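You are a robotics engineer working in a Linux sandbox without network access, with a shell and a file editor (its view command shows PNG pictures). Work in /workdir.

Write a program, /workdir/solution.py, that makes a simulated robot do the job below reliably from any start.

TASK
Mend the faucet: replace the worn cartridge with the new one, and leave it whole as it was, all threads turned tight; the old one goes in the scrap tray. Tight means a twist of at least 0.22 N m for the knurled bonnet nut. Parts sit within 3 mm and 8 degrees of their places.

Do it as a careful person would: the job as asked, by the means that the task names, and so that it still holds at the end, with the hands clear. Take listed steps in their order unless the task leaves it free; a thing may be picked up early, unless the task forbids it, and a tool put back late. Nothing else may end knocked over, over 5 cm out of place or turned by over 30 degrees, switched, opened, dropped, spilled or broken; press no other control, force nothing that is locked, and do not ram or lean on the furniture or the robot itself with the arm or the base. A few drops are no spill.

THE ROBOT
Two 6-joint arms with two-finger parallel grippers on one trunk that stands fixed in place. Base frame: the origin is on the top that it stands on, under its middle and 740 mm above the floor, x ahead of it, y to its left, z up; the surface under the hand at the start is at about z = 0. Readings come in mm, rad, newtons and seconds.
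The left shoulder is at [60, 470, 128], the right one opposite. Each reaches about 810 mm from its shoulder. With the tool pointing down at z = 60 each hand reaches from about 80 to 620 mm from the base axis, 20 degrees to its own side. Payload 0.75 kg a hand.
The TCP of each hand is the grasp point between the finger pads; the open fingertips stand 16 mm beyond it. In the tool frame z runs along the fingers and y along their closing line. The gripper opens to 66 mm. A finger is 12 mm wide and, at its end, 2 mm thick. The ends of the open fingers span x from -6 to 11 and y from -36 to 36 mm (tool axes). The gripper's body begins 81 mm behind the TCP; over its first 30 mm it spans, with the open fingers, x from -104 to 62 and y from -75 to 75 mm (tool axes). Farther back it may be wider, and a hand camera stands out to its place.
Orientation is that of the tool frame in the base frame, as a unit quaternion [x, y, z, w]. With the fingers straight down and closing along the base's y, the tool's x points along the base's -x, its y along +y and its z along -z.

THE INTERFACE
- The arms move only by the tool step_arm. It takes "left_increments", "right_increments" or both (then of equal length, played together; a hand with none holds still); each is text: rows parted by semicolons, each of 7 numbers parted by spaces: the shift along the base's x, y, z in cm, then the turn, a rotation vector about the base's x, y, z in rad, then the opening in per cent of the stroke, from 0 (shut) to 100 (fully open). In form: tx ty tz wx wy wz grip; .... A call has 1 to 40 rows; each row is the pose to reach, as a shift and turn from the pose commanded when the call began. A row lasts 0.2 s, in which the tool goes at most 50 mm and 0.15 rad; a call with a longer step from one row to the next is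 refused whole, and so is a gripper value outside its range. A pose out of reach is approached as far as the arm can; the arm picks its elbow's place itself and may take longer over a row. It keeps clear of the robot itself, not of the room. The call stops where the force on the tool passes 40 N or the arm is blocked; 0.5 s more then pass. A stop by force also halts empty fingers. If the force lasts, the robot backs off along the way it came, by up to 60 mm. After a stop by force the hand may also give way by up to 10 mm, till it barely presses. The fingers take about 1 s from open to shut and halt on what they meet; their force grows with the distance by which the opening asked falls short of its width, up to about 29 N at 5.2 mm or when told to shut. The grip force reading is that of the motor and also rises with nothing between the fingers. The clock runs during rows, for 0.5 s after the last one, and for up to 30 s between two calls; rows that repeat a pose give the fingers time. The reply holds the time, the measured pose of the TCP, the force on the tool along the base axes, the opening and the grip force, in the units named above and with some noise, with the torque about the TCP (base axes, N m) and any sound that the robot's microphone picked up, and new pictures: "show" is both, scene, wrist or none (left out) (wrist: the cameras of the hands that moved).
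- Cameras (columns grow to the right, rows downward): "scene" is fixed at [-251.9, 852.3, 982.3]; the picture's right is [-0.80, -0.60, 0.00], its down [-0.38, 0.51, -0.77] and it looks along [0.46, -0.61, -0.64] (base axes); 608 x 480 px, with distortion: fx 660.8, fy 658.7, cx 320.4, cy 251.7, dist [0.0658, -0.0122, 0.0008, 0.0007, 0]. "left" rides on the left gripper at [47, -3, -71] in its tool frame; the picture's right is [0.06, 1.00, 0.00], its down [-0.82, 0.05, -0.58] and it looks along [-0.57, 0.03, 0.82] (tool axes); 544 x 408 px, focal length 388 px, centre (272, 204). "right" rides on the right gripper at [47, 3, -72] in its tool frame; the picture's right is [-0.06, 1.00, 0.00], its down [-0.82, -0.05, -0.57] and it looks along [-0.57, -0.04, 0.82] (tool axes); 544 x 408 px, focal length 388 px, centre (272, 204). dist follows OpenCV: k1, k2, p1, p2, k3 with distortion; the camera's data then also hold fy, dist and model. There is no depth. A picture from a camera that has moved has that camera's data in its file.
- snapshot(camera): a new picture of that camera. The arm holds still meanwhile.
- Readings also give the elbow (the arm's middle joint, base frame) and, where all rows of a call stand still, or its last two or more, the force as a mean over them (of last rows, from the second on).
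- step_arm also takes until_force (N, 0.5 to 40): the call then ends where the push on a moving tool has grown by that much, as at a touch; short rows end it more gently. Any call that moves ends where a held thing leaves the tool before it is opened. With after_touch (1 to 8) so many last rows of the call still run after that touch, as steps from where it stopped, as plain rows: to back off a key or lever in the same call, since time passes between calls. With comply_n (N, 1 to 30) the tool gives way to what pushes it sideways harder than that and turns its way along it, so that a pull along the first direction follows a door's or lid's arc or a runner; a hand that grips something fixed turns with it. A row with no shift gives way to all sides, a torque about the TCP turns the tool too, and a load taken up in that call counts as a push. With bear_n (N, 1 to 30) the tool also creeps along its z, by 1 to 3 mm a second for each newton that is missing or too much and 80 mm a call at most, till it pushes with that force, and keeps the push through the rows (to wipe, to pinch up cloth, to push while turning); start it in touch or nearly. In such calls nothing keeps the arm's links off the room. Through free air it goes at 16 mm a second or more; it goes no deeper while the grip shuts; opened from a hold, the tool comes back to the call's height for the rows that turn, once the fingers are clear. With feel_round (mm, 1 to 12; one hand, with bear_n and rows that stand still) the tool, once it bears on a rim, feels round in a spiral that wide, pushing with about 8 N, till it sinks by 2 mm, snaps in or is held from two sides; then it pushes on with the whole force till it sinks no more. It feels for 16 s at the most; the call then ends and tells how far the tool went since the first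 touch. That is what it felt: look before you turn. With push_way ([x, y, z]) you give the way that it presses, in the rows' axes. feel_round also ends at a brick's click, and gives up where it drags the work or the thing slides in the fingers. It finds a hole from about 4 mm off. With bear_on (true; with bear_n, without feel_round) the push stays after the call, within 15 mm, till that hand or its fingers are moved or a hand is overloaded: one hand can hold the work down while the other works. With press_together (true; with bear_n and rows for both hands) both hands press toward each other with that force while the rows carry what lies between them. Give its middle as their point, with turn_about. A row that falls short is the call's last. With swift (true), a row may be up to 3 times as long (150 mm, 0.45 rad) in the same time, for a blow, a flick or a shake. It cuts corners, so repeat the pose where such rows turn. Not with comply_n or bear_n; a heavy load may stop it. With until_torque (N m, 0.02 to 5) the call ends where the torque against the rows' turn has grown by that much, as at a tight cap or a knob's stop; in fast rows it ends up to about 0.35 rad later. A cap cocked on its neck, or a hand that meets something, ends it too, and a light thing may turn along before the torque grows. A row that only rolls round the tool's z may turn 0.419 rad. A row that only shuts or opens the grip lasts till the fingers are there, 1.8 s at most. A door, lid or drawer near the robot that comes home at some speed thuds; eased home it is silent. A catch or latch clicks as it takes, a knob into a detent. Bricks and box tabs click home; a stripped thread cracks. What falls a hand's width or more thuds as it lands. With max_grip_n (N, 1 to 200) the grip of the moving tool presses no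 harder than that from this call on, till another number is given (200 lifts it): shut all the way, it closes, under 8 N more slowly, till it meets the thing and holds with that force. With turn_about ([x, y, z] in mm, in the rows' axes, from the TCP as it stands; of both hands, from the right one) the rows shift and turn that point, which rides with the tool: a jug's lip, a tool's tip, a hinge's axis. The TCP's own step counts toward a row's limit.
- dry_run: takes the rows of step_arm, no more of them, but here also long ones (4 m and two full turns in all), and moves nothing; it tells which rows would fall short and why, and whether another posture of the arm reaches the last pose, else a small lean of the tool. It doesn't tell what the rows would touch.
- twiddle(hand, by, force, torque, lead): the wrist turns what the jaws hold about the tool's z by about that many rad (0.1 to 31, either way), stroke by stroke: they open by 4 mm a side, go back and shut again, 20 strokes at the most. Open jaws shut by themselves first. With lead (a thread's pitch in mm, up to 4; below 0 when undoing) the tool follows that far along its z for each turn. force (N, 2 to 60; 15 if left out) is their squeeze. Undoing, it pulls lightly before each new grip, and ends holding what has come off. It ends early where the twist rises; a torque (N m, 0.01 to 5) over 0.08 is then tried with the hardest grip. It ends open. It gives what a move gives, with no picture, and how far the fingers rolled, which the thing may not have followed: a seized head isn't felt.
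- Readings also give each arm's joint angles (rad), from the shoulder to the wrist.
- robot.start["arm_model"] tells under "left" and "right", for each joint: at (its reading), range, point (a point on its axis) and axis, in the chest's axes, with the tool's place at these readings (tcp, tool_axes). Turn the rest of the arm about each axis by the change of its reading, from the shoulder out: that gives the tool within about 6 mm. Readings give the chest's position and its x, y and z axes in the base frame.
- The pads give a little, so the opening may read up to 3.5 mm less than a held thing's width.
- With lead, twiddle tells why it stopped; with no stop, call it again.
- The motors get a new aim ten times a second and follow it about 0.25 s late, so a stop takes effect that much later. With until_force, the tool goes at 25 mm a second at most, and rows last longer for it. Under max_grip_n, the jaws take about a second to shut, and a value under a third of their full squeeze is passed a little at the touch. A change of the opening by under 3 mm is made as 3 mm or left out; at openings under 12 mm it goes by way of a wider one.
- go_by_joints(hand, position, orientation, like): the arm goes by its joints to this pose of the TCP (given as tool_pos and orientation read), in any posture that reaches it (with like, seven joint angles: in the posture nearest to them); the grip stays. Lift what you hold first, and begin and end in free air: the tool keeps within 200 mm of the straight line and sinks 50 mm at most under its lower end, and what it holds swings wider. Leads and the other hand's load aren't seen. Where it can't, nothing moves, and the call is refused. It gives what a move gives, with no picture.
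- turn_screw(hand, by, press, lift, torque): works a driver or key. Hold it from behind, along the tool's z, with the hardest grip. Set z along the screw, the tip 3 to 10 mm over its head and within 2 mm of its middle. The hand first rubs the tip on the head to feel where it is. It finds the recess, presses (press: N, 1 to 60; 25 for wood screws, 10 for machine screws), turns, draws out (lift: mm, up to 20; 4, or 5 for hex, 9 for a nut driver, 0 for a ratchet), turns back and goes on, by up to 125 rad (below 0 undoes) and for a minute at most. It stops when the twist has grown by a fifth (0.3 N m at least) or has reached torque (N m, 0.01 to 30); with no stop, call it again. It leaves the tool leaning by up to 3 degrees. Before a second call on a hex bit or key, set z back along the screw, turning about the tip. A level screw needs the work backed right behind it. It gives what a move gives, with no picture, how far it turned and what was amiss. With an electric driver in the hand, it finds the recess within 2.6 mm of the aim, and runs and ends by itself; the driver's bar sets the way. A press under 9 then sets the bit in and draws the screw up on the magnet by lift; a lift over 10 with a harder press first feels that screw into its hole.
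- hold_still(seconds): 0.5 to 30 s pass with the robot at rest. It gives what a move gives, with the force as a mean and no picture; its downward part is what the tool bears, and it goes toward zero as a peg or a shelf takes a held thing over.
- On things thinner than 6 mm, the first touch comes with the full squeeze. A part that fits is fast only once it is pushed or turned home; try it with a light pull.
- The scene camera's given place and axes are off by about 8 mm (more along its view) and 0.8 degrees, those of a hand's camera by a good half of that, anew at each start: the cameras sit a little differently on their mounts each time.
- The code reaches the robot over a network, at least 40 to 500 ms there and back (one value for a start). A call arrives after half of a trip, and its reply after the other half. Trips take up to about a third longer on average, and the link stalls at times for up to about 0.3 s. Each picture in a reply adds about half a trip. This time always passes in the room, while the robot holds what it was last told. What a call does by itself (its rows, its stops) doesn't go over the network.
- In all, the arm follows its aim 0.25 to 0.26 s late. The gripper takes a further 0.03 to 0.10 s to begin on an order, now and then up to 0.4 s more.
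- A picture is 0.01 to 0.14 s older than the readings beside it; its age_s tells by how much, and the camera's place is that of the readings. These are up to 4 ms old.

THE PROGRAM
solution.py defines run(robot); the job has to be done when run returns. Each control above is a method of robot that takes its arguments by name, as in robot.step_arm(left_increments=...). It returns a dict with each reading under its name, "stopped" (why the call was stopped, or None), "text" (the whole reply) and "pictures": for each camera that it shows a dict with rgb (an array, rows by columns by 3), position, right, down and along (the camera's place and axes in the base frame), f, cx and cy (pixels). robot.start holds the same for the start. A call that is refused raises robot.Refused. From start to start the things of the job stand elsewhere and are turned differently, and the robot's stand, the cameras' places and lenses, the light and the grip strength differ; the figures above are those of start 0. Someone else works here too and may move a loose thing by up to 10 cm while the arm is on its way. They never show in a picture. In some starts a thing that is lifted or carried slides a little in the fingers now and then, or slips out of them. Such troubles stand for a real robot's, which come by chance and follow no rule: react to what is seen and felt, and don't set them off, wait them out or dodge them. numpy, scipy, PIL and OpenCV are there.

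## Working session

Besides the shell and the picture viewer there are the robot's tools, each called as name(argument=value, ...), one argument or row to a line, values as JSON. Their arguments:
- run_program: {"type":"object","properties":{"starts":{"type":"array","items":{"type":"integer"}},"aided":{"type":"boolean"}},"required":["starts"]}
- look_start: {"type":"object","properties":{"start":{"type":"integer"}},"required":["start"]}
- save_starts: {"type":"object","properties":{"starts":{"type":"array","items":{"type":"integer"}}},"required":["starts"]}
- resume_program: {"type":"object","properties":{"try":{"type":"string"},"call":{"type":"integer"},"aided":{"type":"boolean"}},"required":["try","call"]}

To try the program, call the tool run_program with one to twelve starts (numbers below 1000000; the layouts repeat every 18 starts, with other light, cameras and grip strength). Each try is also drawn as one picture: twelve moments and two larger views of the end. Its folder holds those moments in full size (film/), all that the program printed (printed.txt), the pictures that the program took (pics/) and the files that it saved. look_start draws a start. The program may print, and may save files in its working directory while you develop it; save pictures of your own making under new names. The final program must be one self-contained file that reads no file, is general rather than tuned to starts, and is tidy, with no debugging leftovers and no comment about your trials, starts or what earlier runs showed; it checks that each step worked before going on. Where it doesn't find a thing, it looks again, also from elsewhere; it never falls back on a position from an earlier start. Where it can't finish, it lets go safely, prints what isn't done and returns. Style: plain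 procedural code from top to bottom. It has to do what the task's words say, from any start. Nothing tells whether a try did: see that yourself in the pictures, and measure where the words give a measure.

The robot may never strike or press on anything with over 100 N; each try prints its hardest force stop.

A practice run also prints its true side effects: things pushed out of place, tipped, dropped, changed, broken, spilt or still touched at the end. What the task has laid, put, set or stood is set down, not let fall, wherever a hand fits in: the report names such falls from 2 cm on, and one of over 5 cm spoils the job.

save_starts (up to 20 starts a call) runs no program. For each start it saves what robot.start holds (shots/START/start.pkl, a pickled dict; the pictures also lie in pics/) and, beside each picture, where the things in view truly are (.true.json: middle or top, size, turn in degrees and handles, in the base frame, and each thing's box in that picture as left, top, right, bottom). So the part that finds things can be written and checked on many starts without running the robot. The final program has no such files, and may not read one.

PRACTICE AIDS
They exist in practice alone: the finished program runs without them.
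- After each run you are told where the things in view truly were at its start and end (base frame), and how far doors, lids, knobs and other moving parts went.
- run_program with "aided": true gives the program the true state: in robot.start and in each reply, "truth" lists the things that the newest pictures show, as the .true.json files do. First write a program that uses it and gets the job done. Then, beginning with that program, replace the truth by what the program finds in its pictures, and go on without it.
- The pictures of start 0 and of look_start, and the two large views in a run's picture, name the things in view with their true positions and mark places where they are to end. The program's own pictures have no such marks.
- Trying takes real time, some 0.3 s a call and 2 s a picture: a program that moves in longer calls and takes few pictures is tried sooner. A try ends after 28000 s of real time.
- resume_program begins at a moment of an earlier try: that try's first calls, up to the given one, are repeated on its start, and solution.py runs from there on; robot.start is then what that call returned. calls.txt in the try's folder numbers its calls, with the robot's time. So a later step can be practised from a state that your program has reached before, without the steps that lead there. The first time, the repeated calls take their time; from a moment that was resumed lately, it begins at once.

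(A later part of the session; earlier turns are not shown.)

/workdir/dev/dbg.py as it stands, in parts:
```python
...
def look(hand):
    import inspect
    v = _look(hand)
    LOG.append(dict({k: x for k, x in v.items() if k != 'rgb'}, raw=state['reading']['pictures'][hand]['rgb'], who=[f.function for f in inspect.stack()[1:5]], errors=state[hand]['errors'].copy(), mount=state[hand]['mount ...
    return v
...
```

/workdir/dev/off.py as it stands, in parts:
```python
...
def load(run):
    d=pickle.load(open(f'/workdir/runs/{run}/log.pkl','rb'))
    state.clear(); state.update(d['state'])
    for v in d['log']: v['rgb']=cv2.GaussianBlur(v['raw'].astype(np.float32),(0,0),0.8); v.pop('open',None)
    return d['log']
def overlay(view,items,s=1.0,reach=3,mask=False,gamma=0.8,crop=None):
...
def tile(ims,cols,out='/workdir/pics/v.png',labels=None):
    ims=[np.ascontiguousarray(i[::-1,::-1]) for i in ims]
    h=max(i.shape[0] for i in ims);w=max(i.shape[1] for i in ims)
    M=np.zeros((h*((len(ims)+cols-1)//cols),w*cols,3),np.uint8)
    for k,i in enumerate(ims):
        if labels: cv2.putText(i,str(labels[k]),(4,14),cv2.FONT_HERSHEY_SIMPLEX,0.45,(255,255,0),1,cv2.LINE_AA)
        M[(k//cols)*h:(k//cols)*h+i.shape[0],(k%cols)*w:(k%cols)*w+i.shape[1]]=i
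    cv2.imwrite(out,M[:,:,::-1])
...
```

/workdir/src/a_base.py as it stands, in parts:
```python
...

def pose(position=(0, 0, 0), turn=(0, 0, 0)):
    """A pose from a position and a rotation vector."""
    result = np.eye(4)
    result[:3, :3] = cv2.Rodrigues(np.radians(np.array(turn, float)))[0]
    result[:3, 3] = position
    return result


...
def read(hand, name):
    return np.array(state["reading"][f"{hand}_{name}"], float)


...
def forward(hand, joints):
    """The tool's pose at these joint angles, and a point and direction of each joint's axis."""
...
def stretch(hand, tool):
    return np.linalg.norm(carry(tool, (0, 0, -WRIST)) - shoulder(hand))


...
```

```bash
cat /workdir/runs/025_start4/printed.txt | cut -c1-190 | head -60
```

```text
[303.8  91.7  -0.1] yaw -53.9 lean [0. 0.]
[356.5 202.8   1.1] yaw 0.0 lean [0. 0.]
gripped l t=923.0 p=[357.9 202.2  19.2] yaw=-41.8 z=[0.  0.2] F=[-1.1, 2.2, 1.2] T=[-0.07, -0.12, -0.14] w=50.4 
   grip 0.77 [ 1.51  0.14 18.46] -18.5] yaw 42.8 lean [-0.3  0.3]
   grip 0.74 [ 1.66 -0.08 18.18] 1 -18.2] yaw 42.3 lean [0.9 0. ]
[303.2  91.8  -0.3] yaw -54.6 lean [0.6 0.2] 0.39080459770114945
    faucet [277.0, 64.0, 59.0] yaw -55.0 tilt 0 z [0.0, 117.0]; chrome dome cap [305.0, 83.0, 187.0] yaw -55.0 tilt 1 z [173.0, 202.0]; chrome lever handle [165.0, 198.0, 13.0] yaw -101.0 ti
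0.2392104170274166
    faucet [277.0, 64.0, 59.0] yaw -55.0 tilt 0 z [0.0, 117.0]; chrome dome cap [305.0, 85.0, 140.0] yaw -54.0 tilt 1 z [125.0, 154.0]; chrome lever handle [165.0, 198.0, 13.0] yaw -101.0 ti
[303.5  92.1 123.1] l t=945.0 p=[304.5  90.9 141.3] yaw=-56.9 z=[ 0.1 -0.4] F=[1.6, -2.3, 2.0] T=[0.06, 0.07, 0.09] w=50.2 
[304.1  92.4 122.9] l t=946.6 p=[305.   91.1 141.1] yaw=-57.0 z=[ 0.2 -0.3] F=[-0.9, -0.3, 1.7] T=[0.02, 0.1, 0.05] w=50.2 
[304.4  92.2 119.9] l t=948.1 p=[305.3  90.8 138.1] yaw=-57.1 z=[ 0.1 -0. ] F=[-2.7, 2.8, -1.2] T=[-0.11, -0.08, 0.03] w=50.2 
[304.4  92.1 118.4] l t=949.7 p=[305.4  90.7 136.6] yaw=-57.1 z=[ 0.1 -0. ] F=[-0.6, 0.1, 2.0] T=[0.09, 0.05, 0.05] w=50.2 
[304.4  91.5 117.5] l t=951.2 p=[305.4  90.2 135.7] yaw=-57.4 z=[-0. -0.] F=[-1.6, 0.5, 3.6] T=[0.14, 0.08, 0.06] w=50.2 
[304.5  91.7 114.6] l t=952.8 p=[305.4  90.3 132.8] yaw=-57.5 z=[-0.  -0.1] F=[-0.7, 0.5, 2.7] T=[0.14, 0.05, 0.03] w=50.2 
[304.1  91.5 112.4] l t=954.3 p=[305.1  90.2 130.6] yaw=-57.5 z=[ 0.  -0.2] F=[-0.7, -0.1, 2.3] T=[0.13, 0.02, 0.04] w=50.2 
[304.2  91.5 109.1] l t=955.9 p=[305.2  90.2 127.3] yaw=-57.4 z=[-0.  -0.1] F=[-1.4, -0.1, 2.5] T=[0.11, 0.06, 0.04] w=50.2 
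[304.2  91.8 108.3] l t=957.4 p=[305.2  90.5 126.5] yaw=-57.5 z=[ 0.1 -0.1] F=[-0.7, -1.0, 4.7] T=[0.23, 0.09, 0.03] w=50.2 
[304.3  91.8 108.1] l t=958.9 p=[305.3  90.5 126.3] yaw=-57.5 z=[ 0.1 -0.1] F=[0.0, -0.7, 11.6] T=[0.26, 0.07, -0.11] w=50.2 
[304.4  91.6 108.1] l t=960.5 p=[305.3  90.4 126.3] yaw=-57.4 z=[ 0.2 -0.3] F=[-0.3, -1.0, 13.5] T=[0.3, 0.05, -0.08] w=50.2 
[304.2  91.7 108. ] l t=962.1 p=[305.1  90.5 126.2] yaw=-57.5 z=[ 0.1 -0.4] F=[-1.1, -0.2, 14.4] T=[0.33, 0.11, -0.06] w=50.2 
[304.2  91.6 107.8] l t=963.6 p=[305.1  90.5 126. ] yaw=-57.5 z=[ 0.3 -0.6] F=[-1.6, 1.7, 16.5] T=[0.33, 0.09, -0.08] w=50.2 
#47 l t=965.1 p=[304.6  90.6 125.2] yaw=-57.2 z=[ 0.3 -0.4] F=[-6.0, 7.2, 15.2] T=[0.2, -0.05, -0.03] w=50.2 heard: snap
[303.8  91.9 107. ] l t=965.1 p=[304.6  90.6 125.2] yaw=-57.2 z=[ 0.3 -0.4] F=[-6.0, 7.2, 15.2] T=[0.2, -0.05, -0.03] w=50.2 heard: snap
[303.8  91.8 107. ] l t=966.7 p=[304.6  90.5 125.2] yaw=-57.2 z=[ 0.3 -0.4] F=[-3.9, 5.3, 19.8] T=[0.37, 0.17, -0.03] w=50.2 
[303.9  91.8 107. ] l t=968.2 p=[304.7  90.5 125.2] yaw=-57.2 z=[ 0.3 -0.4] F=[-4.9, 5.1, 22.3] T=[0.39, 0.11, -0.02] w=50.2 
[303.9  91.8 106.9] l t=969.8 p=[304.7  90.6 125.1] yaw=-57.2 z=[ 0.3 -0.4] F=[-7.0, 10.9, 21.5] T=[0.11, -0.1, -0.08] w=50.2 
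[303.9  91.8 106.8] l t=971.3 p=[304.7  90.6 125. ] yaw=-57.1 z=[ 0.3 -0.4] F=[-6.4, 8.6, 24.8] T=[0.43, 0.09, -0.01] w=50.2 
[304.2  91.7 106.3] l t=972.9 p=[305.   90.5 124.5] yaw=-57.1 z=[ 0.4 -0.4] F=[-6.5, 8.2, 26.0] T=[0.43, 0.14, -0.06] w=50.2 
[304.3  91.5 105.9] l t=974.5 p=[305.1  90.3 124.1] yaw=-57.1 z=[ 0.4 -0.4] F=[-7.5, 9.3, 27.2] T=[0.43, 0.14, 0.04] w=50.2 
[304.8  91.  104.3] l t=976.0 p=[305.6  89.8 122.5] yaw=-57.1 z=[ 0.4 -0.4] F=[-8.9, 13.0, 26.2] T=[0.2, -0.03, 0.05] w=50.2 
[304.8  91.  104.1] l t=977.5 p=[305.6  89.8 122.3] yaw=-57.1 z=[ 0.4 -0.4] F=[-6.7, 9.7, 29.0] T=[0.48, 0.2, 0.03] w=50.2 
   grip 0.68 [ 2.76  0.11 15.46] -15.5] yaw 46.9 lean [ 1.3 -0.5]
    faucet [277.0, 64.0, 59.0] yaw -55.0 tilt 0 z [0.0, 117.0]; chrome dome cap [306.0, 85.0, 121.0] yaw -57.0 tilt 0 z [107.0, 135.0]; chrome lever handle [165.0, 198.0, 13.0] yaw -101.0 ti
    faucet [277.0, 64.0, 59.0] yaw -55.0 tilt 0 z [0.0, 117.0]; chrome dome cap [306.0, 85.0, 121.0] yaw -57.0 tilt 0 z [107.0, 135.0]; chrome lever handle [165.0, 198.0, 13.0] yaw -101.0 ti
[304.   91.6  -0. ] yaw -54.1 lean [0. 0.]
[199.3 198.7  -1.2] yaw -98.9 lean [ 0. -0.]
gripped l t=1008.6 p=[201.3 199.1  17.9] yaw=-8.7 z=[-0.5 -0.2] F=[-0.2, 1.3, 5.3] T=[0.04, 0.15, -0.02] w=41.2 
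   grip 0.83 [ 1.65  0.19 18.19] 18.2] yaw -90.0 lean [-0.1 -0. ]
   grip 0.85 [ 1.05  0.22 18.6 ] 18.6] yaw -90.4 lean [-0.9 -0.2]
[303.9  91.3   0.2] yaw -54.1 lean [-0.4 -0. ] 0.49056603773584906
    faucet [277.0, 64.0, 59.0] yaw -55.0 tilt 0 z [0.0, 117.0]; chrome dome cap [306.0, 85.0, 121.0] yaw -57.0 tilt 0 z [107.0, 135.0]; chrome lever handle [277.0, 62.0, 188.0] yaw -55.0 til
1.0404621041563364
    faucet [277.0, 64.0, 59.0] yaw -55.0 tilt 0 z [0.0, 117.0]; chrome dome cap [306.0, 85.0, 121.0] yaw -57.0 tilt 0 z [107.0, 135.0]; chrome lever handle [273.0, 63.0, 170.0] yaw -55.0 til
[303.8  90.1 155.9] l t=1042.4 p=[305.   91.  174.5] yaw=36.4 z=[-0.6 -1.5] F=[3.4, -5.0, 1.0] T=[0.09, 0.0, 0.1] w=41.2 
[304.2  92.1 153.2] l t=1044.0 p=[305.3  92.9 171.7] yaw=36.3 z=[-0.4 -0.9] F=[2.8, -3.9, 0.2] T=[0.05, 0.11, 0.07] w=41.2 
[304.5  91.9 151.6] l t=1045.5 p=[305.6  92.6 170.2] yaw=36.2 z=[-0.4 -1. ] F=[2.9, -4.3, 0.6] T=[0.07, 0.04, 0.08] w=41.2 
[304.5  92.1 149.6] l t=1047.1 p=[305.6  92.9 168.2] yaw=36.2 z=[-0.2 -1.1] F=[2.4, -3.8, 0.3] T=[0.08, 0.06, 0.07] w=41.2 
[304.   93.  149.3] l t=1048.6 p=[305.2  93.7 167.9] yaw=36.2 z=[-0.5 -0.8] F=[-1.4, 1.1, -1.7] T=[-0.06, -0.05, -0.01] w=41.2 
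[304.5  92.  149.3] l t=1050.2 p=[305.6  92.7 167.9] yaw=36.2 z=[-0.3 -1. ] F=[1.3, -0.6, 0.6] T=[0.11, -0.01, -0.07] w=41.2 
[304.4  91.9 147.1] l t=1051.8 p=[305.4  92.7 165.7] yaw=36.2 z=[-0.2 -1.1] F=[1.4, -1.4, 0.7] T=[0.09, 0.04, 0.0] w=41.2 
[303.6  92.4 145.1] l t=1053.3 p=[304.8  93.2 163.7] yaw=36.3 z=[-0.8 -0.9] F=[-0.6, -0.3, 1.2] T=[0.05, -0.1, 0.05] w=41.2 
[303.5  92.1 143.7] l t=1054.8 p=[304.7  92.9 162.2] yaw=36.3 z=[-0.7 -1. ] F=[-0.3, -0.1, 0.9] T=[0.07, 0.01, 0.04] w=41.2 
[303.5  91.9 141.4] l t=1056.4 p=[304.7  92.7 160. ] yaw=36.4 z=[-0.8 -1. ] F=[0.0, -0.3, 1.4] T=[0.08, 0.0, 0.05] w=41.2 
[304.5  92.8 138.5] l t=1058.0 p=[305.7  93.4 157.1] yaw=36.3 z=[-0.8 -0.6] F=[0.7, -0.5, 0.9] T=[0.07, 0.06, 0.05] w=41.2 
[305.   92.1 136.9] l t=1059.5 p=[306.2  92.8 155.5] yaw=36.2 z=[-0.6 -0.7] F=[2.1, -2.6, 8.6] T=[0.13, 0.09, 0.05] w=41.2 
[305.   91.8 136.9] l t=1061.0 p=[306.1  92.6 155.5] yaw=36.3 z=[-0.4 -1. ] F=[1.9, -2.3, 10.0] T=[0.17, 0.06, 0.05] w=41.2 
[304.9  91.8 136.9] l t=1062.6 p=[305.9  92.6 155.4] yaw=36.3 z=[-0.2 -1.2] F=[1.3, -1.9, 11.8] T=[0.21, 0.18, 0.04] w=41.2 
[304.9  91.7 136.7] l t=1064.2 p=[305.9  92.5 155.3] yaw=36.3 z=[-0.2 -1.2] F=[1.7, -0.4, 13.8] T=[0.24, 0.15, 0.03] w=41.2 
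[304.9  91.8 136.7] l t=1065.7 p=[305.9  92.6 155.3] yaw=36.3 z=[-0.2 -1.2] F=[-0.9, 3.8, 11.6] T=[0.02, 0.03, 0.08] w=41.2 
```

```bash
cd /workdir; cat > dev/t20.py <<'E'
import pickle, numpy as np, cv2, json
ims=[]
for s in range(18):
    st=pickle.load(open(f'/workdir/shots/{s}/start.pkl','rb'))
    p=st['pictures']['scene']
    xs=np.arange(700,-100,-2.5); ys=np.arange(600,-600,-2.5)
    G=np.stack(np.meshgrid(xs,ys,indexing='ij'),-1); G=np.dstack([G,np.zeros(G.shape[:2])])
    R=np.array([p['right'],p['down'],p['along']]); c=(G-np.array(p['position']))@R.T
    u=c[...,:2]/c[...,2:]; r2=(u**2).sum(-1,keepdims=True); d=p.get('dist',[0,0]); u=u*(1+d[0]*r2+d[1]*r2**2)
    px=(u*p['f']+[p['cx'],p['cy']]).astype(np.float32)
    im=cv2.remap(p['rgb'],px[...,0],px[...,1],cv2.INTER_LINEAR)
    for x in range(0,700,100): 
        for y in range(-500,600,100): cv2.circle(im,(int((600-y)/2.5),int((700-x)/2.5)),1,(255,0,255),-1)
    cv2.putText(im,str(s),(4,16),0,0.6,(255,255,0),2)
    ims.append(im)
for k in range(2):
    M=np.vstack([np.hstack(ims[9*k+3*r:9*k+3*r+3]) for r in range(3)])
    cv2.imwrite(f'/workdir/pics/plan{k}.png',M[:,:,::-1])
E
python3 dev/t20.py
```

```text
(no output)
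```

View /workdir/pics/plan0.png

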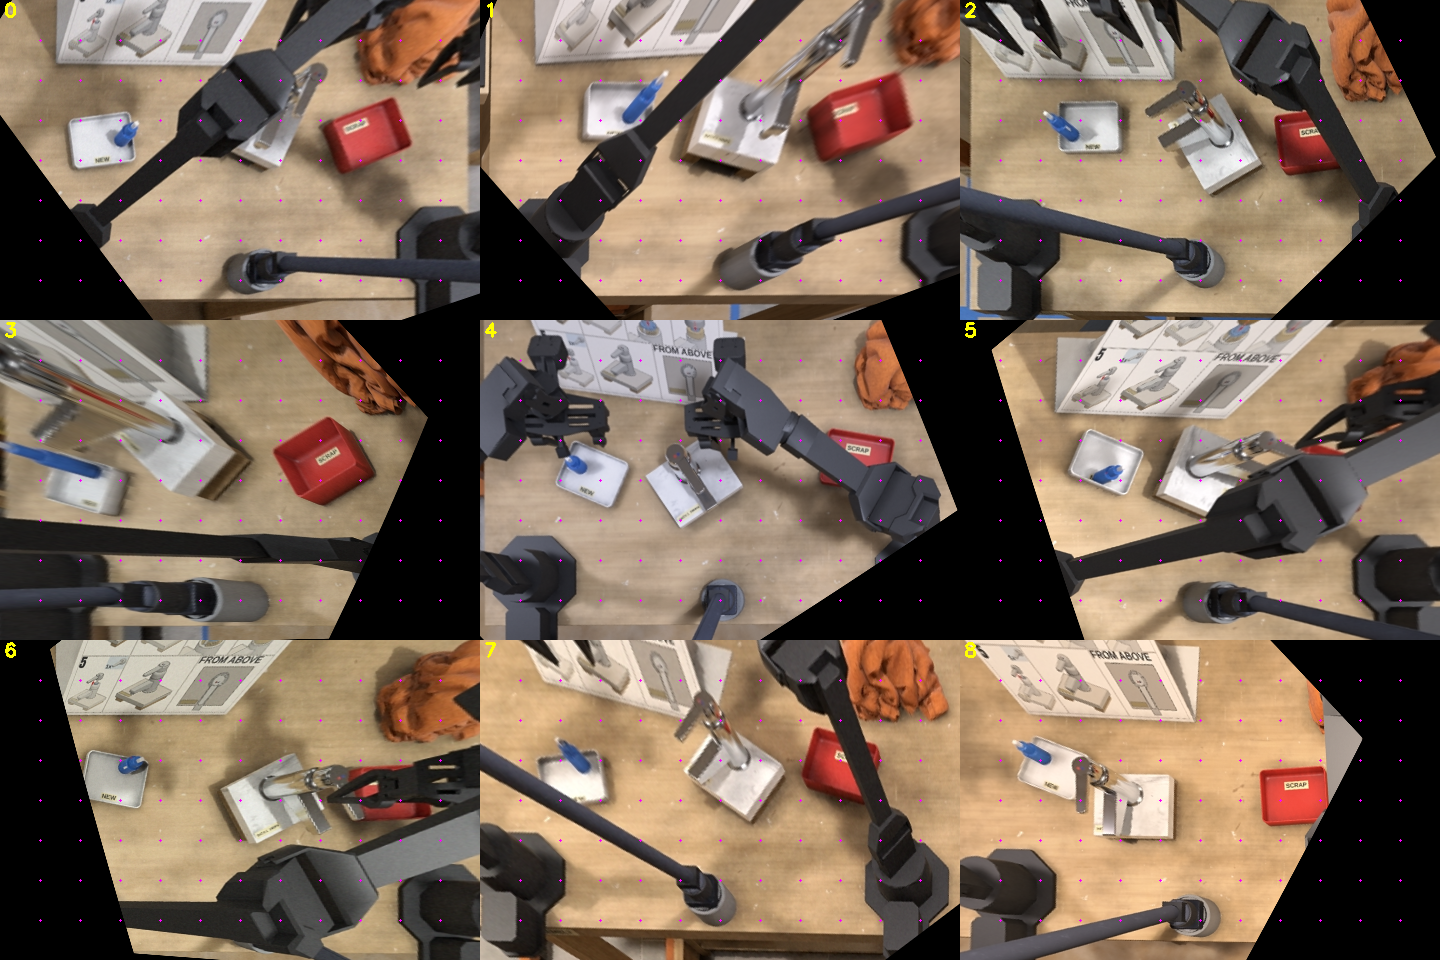

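View /workdir/pics/plan1.png

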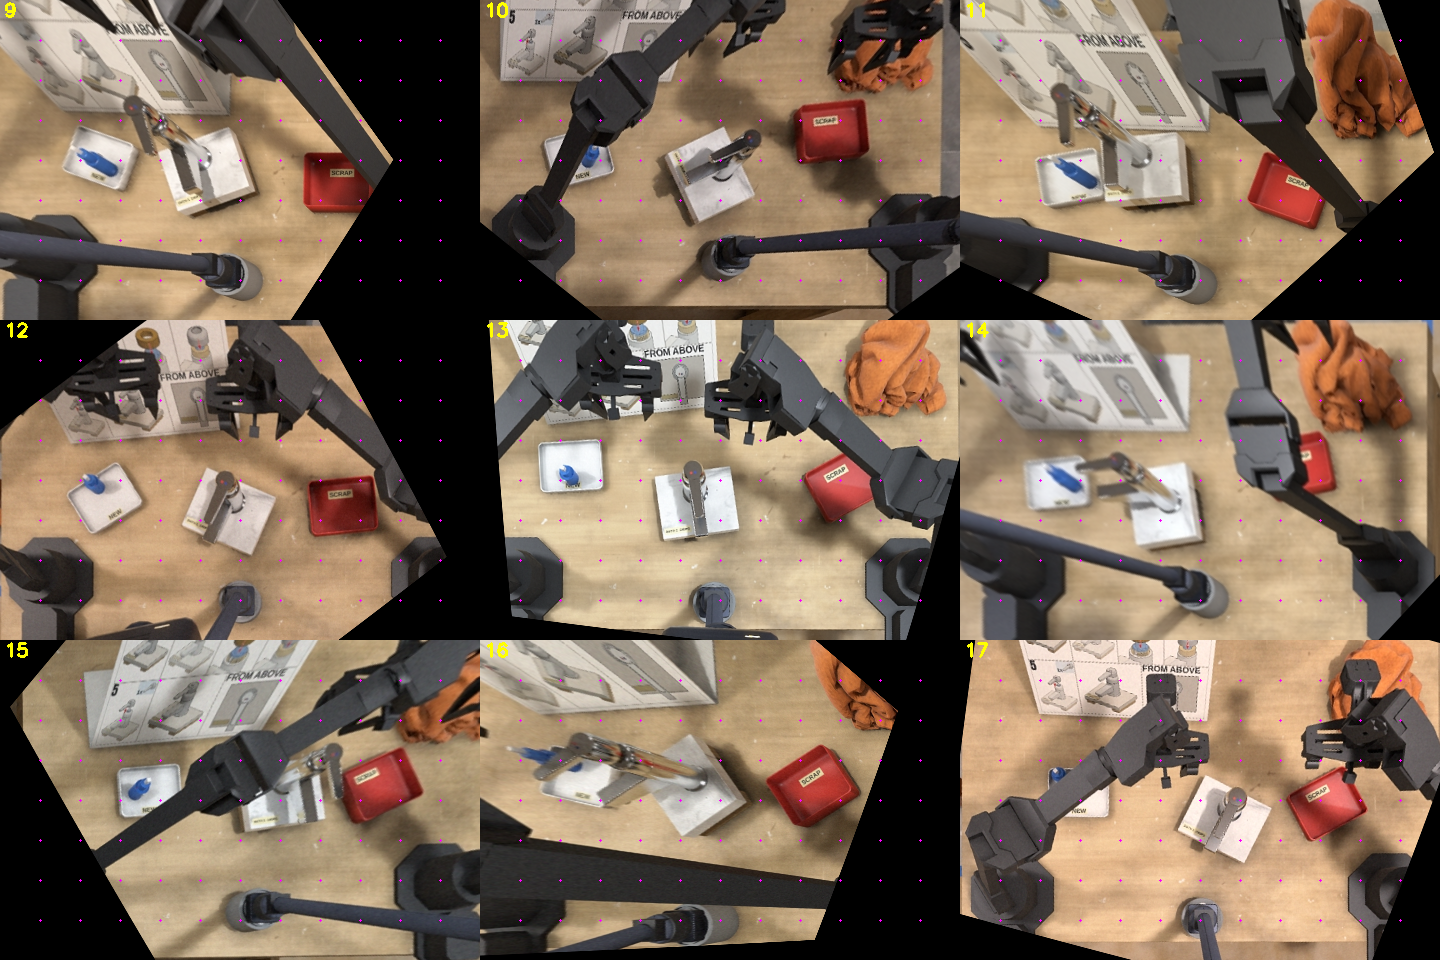

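```bash
cd /workdir; cp -r src src_old1; python3 - <<'E'
import pickle
st=pickle.load(open('/workdir/shots/0/start.pkl','rb'))
print(st.keys())
for h in ('left','right'): print(st['arm_model'][h]['range'], st['arm_model'][h]['axis'], st['arm_model'][h]['point'])
E
cat > dev/t21.py <<'E'
exec(open('/workdir/dev/off.py').read())
L=load('025_start4')
for j3 in (0.25,0.3,0.38,0.45,0.5,0.55,0.6):
    q=np.array([0,0.5,j3,0,1.3,0]); print(j3, stretch('left',forward('left',q)[0]))
tile([overlay(L[i],[],0.75,mask=True) for i in range(len(L))][:12],4,labels=list(range(12)))
E
python3 dev/t21.py
```

```text
dict_keys(['stopped', 'text', 'clock', 'left_tool_pos', 'left_orientation', 'left_wrist_force', 'left_wrist_torque', 'left_grip_width', 'left_grip_force', 'left_joint angles', 'left_elbow', 'right_tool_pos', 'right_orientation', 'right_wrist_force', 'right_wrist_torque', 'right_grip_width', 'right_grip_force', 'right_joint angles', 'right_elbow', 'chest position', 'chest axes', 'pictures', 'arm_model'])
[[-3.05433, 3.05433], [-1.81514, 1.22173], [0.0, 0.0], [0.03491, 3.10669], [-3.05433, 3.05433], [-1.8326, 2.19911], [-3.05433, 3.05433]] [[0.0, 0.0, -1.0], [0.7678, 0.6407, 0.0], [0.0, 0.0, 0.0], [0.7678, 0.6407, 0.0], [-0.6047, 0.7246, -0.3307], [0.7678, 0.6407, -0.0004], [0.0128, -0.0148, 0.9998]] [[60.0, 470.0, -48.0], [60.0, 470.0, 0.0], [60.0, 470.0, 0.0], [132.6, 383.1, 284.2], [253.5, 238.1, 350.3], [314.0, 165.7, 383.4], [312.6, 167.2, 278.6]]
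[[-3.05433, 3.05433], [-1.81514, 1.22173], [0.0, 0.0], [0.03491, 3.10669], [-3.05433, 3.05433], [-1.8326, 2.19911], [-3.05433, 3.05433]] [[0.0, 0.0, 1.0], [-0.8686, 0.4955, 0.0], [0.0, 0.0, 0.0], [-0.8686, 0.4955, 0.0], [0.4751, 0.8329, 0.2839], [-0.8688, 0.4952, 0.0011], [-0.0117, -0.0183, -0.9998]] [[60.0, -470.0, -48.0], [60.0, -470.0, 0.0], [60.0, -470.0, 0.0], [128.6, -349.8, 272.8], [223.6, -183.2, 329.6], [271.1, -99.9, 357.9], [269.9, -101.8, 253.2]]
0.25 605.4775975322206
0.3 604.8870506614763
0.38 603.1561831644374
0.45 600.8500836054267
0.5 598.7521233090362
0.55 596.2800009142818
0.6 593.4352618980932
```

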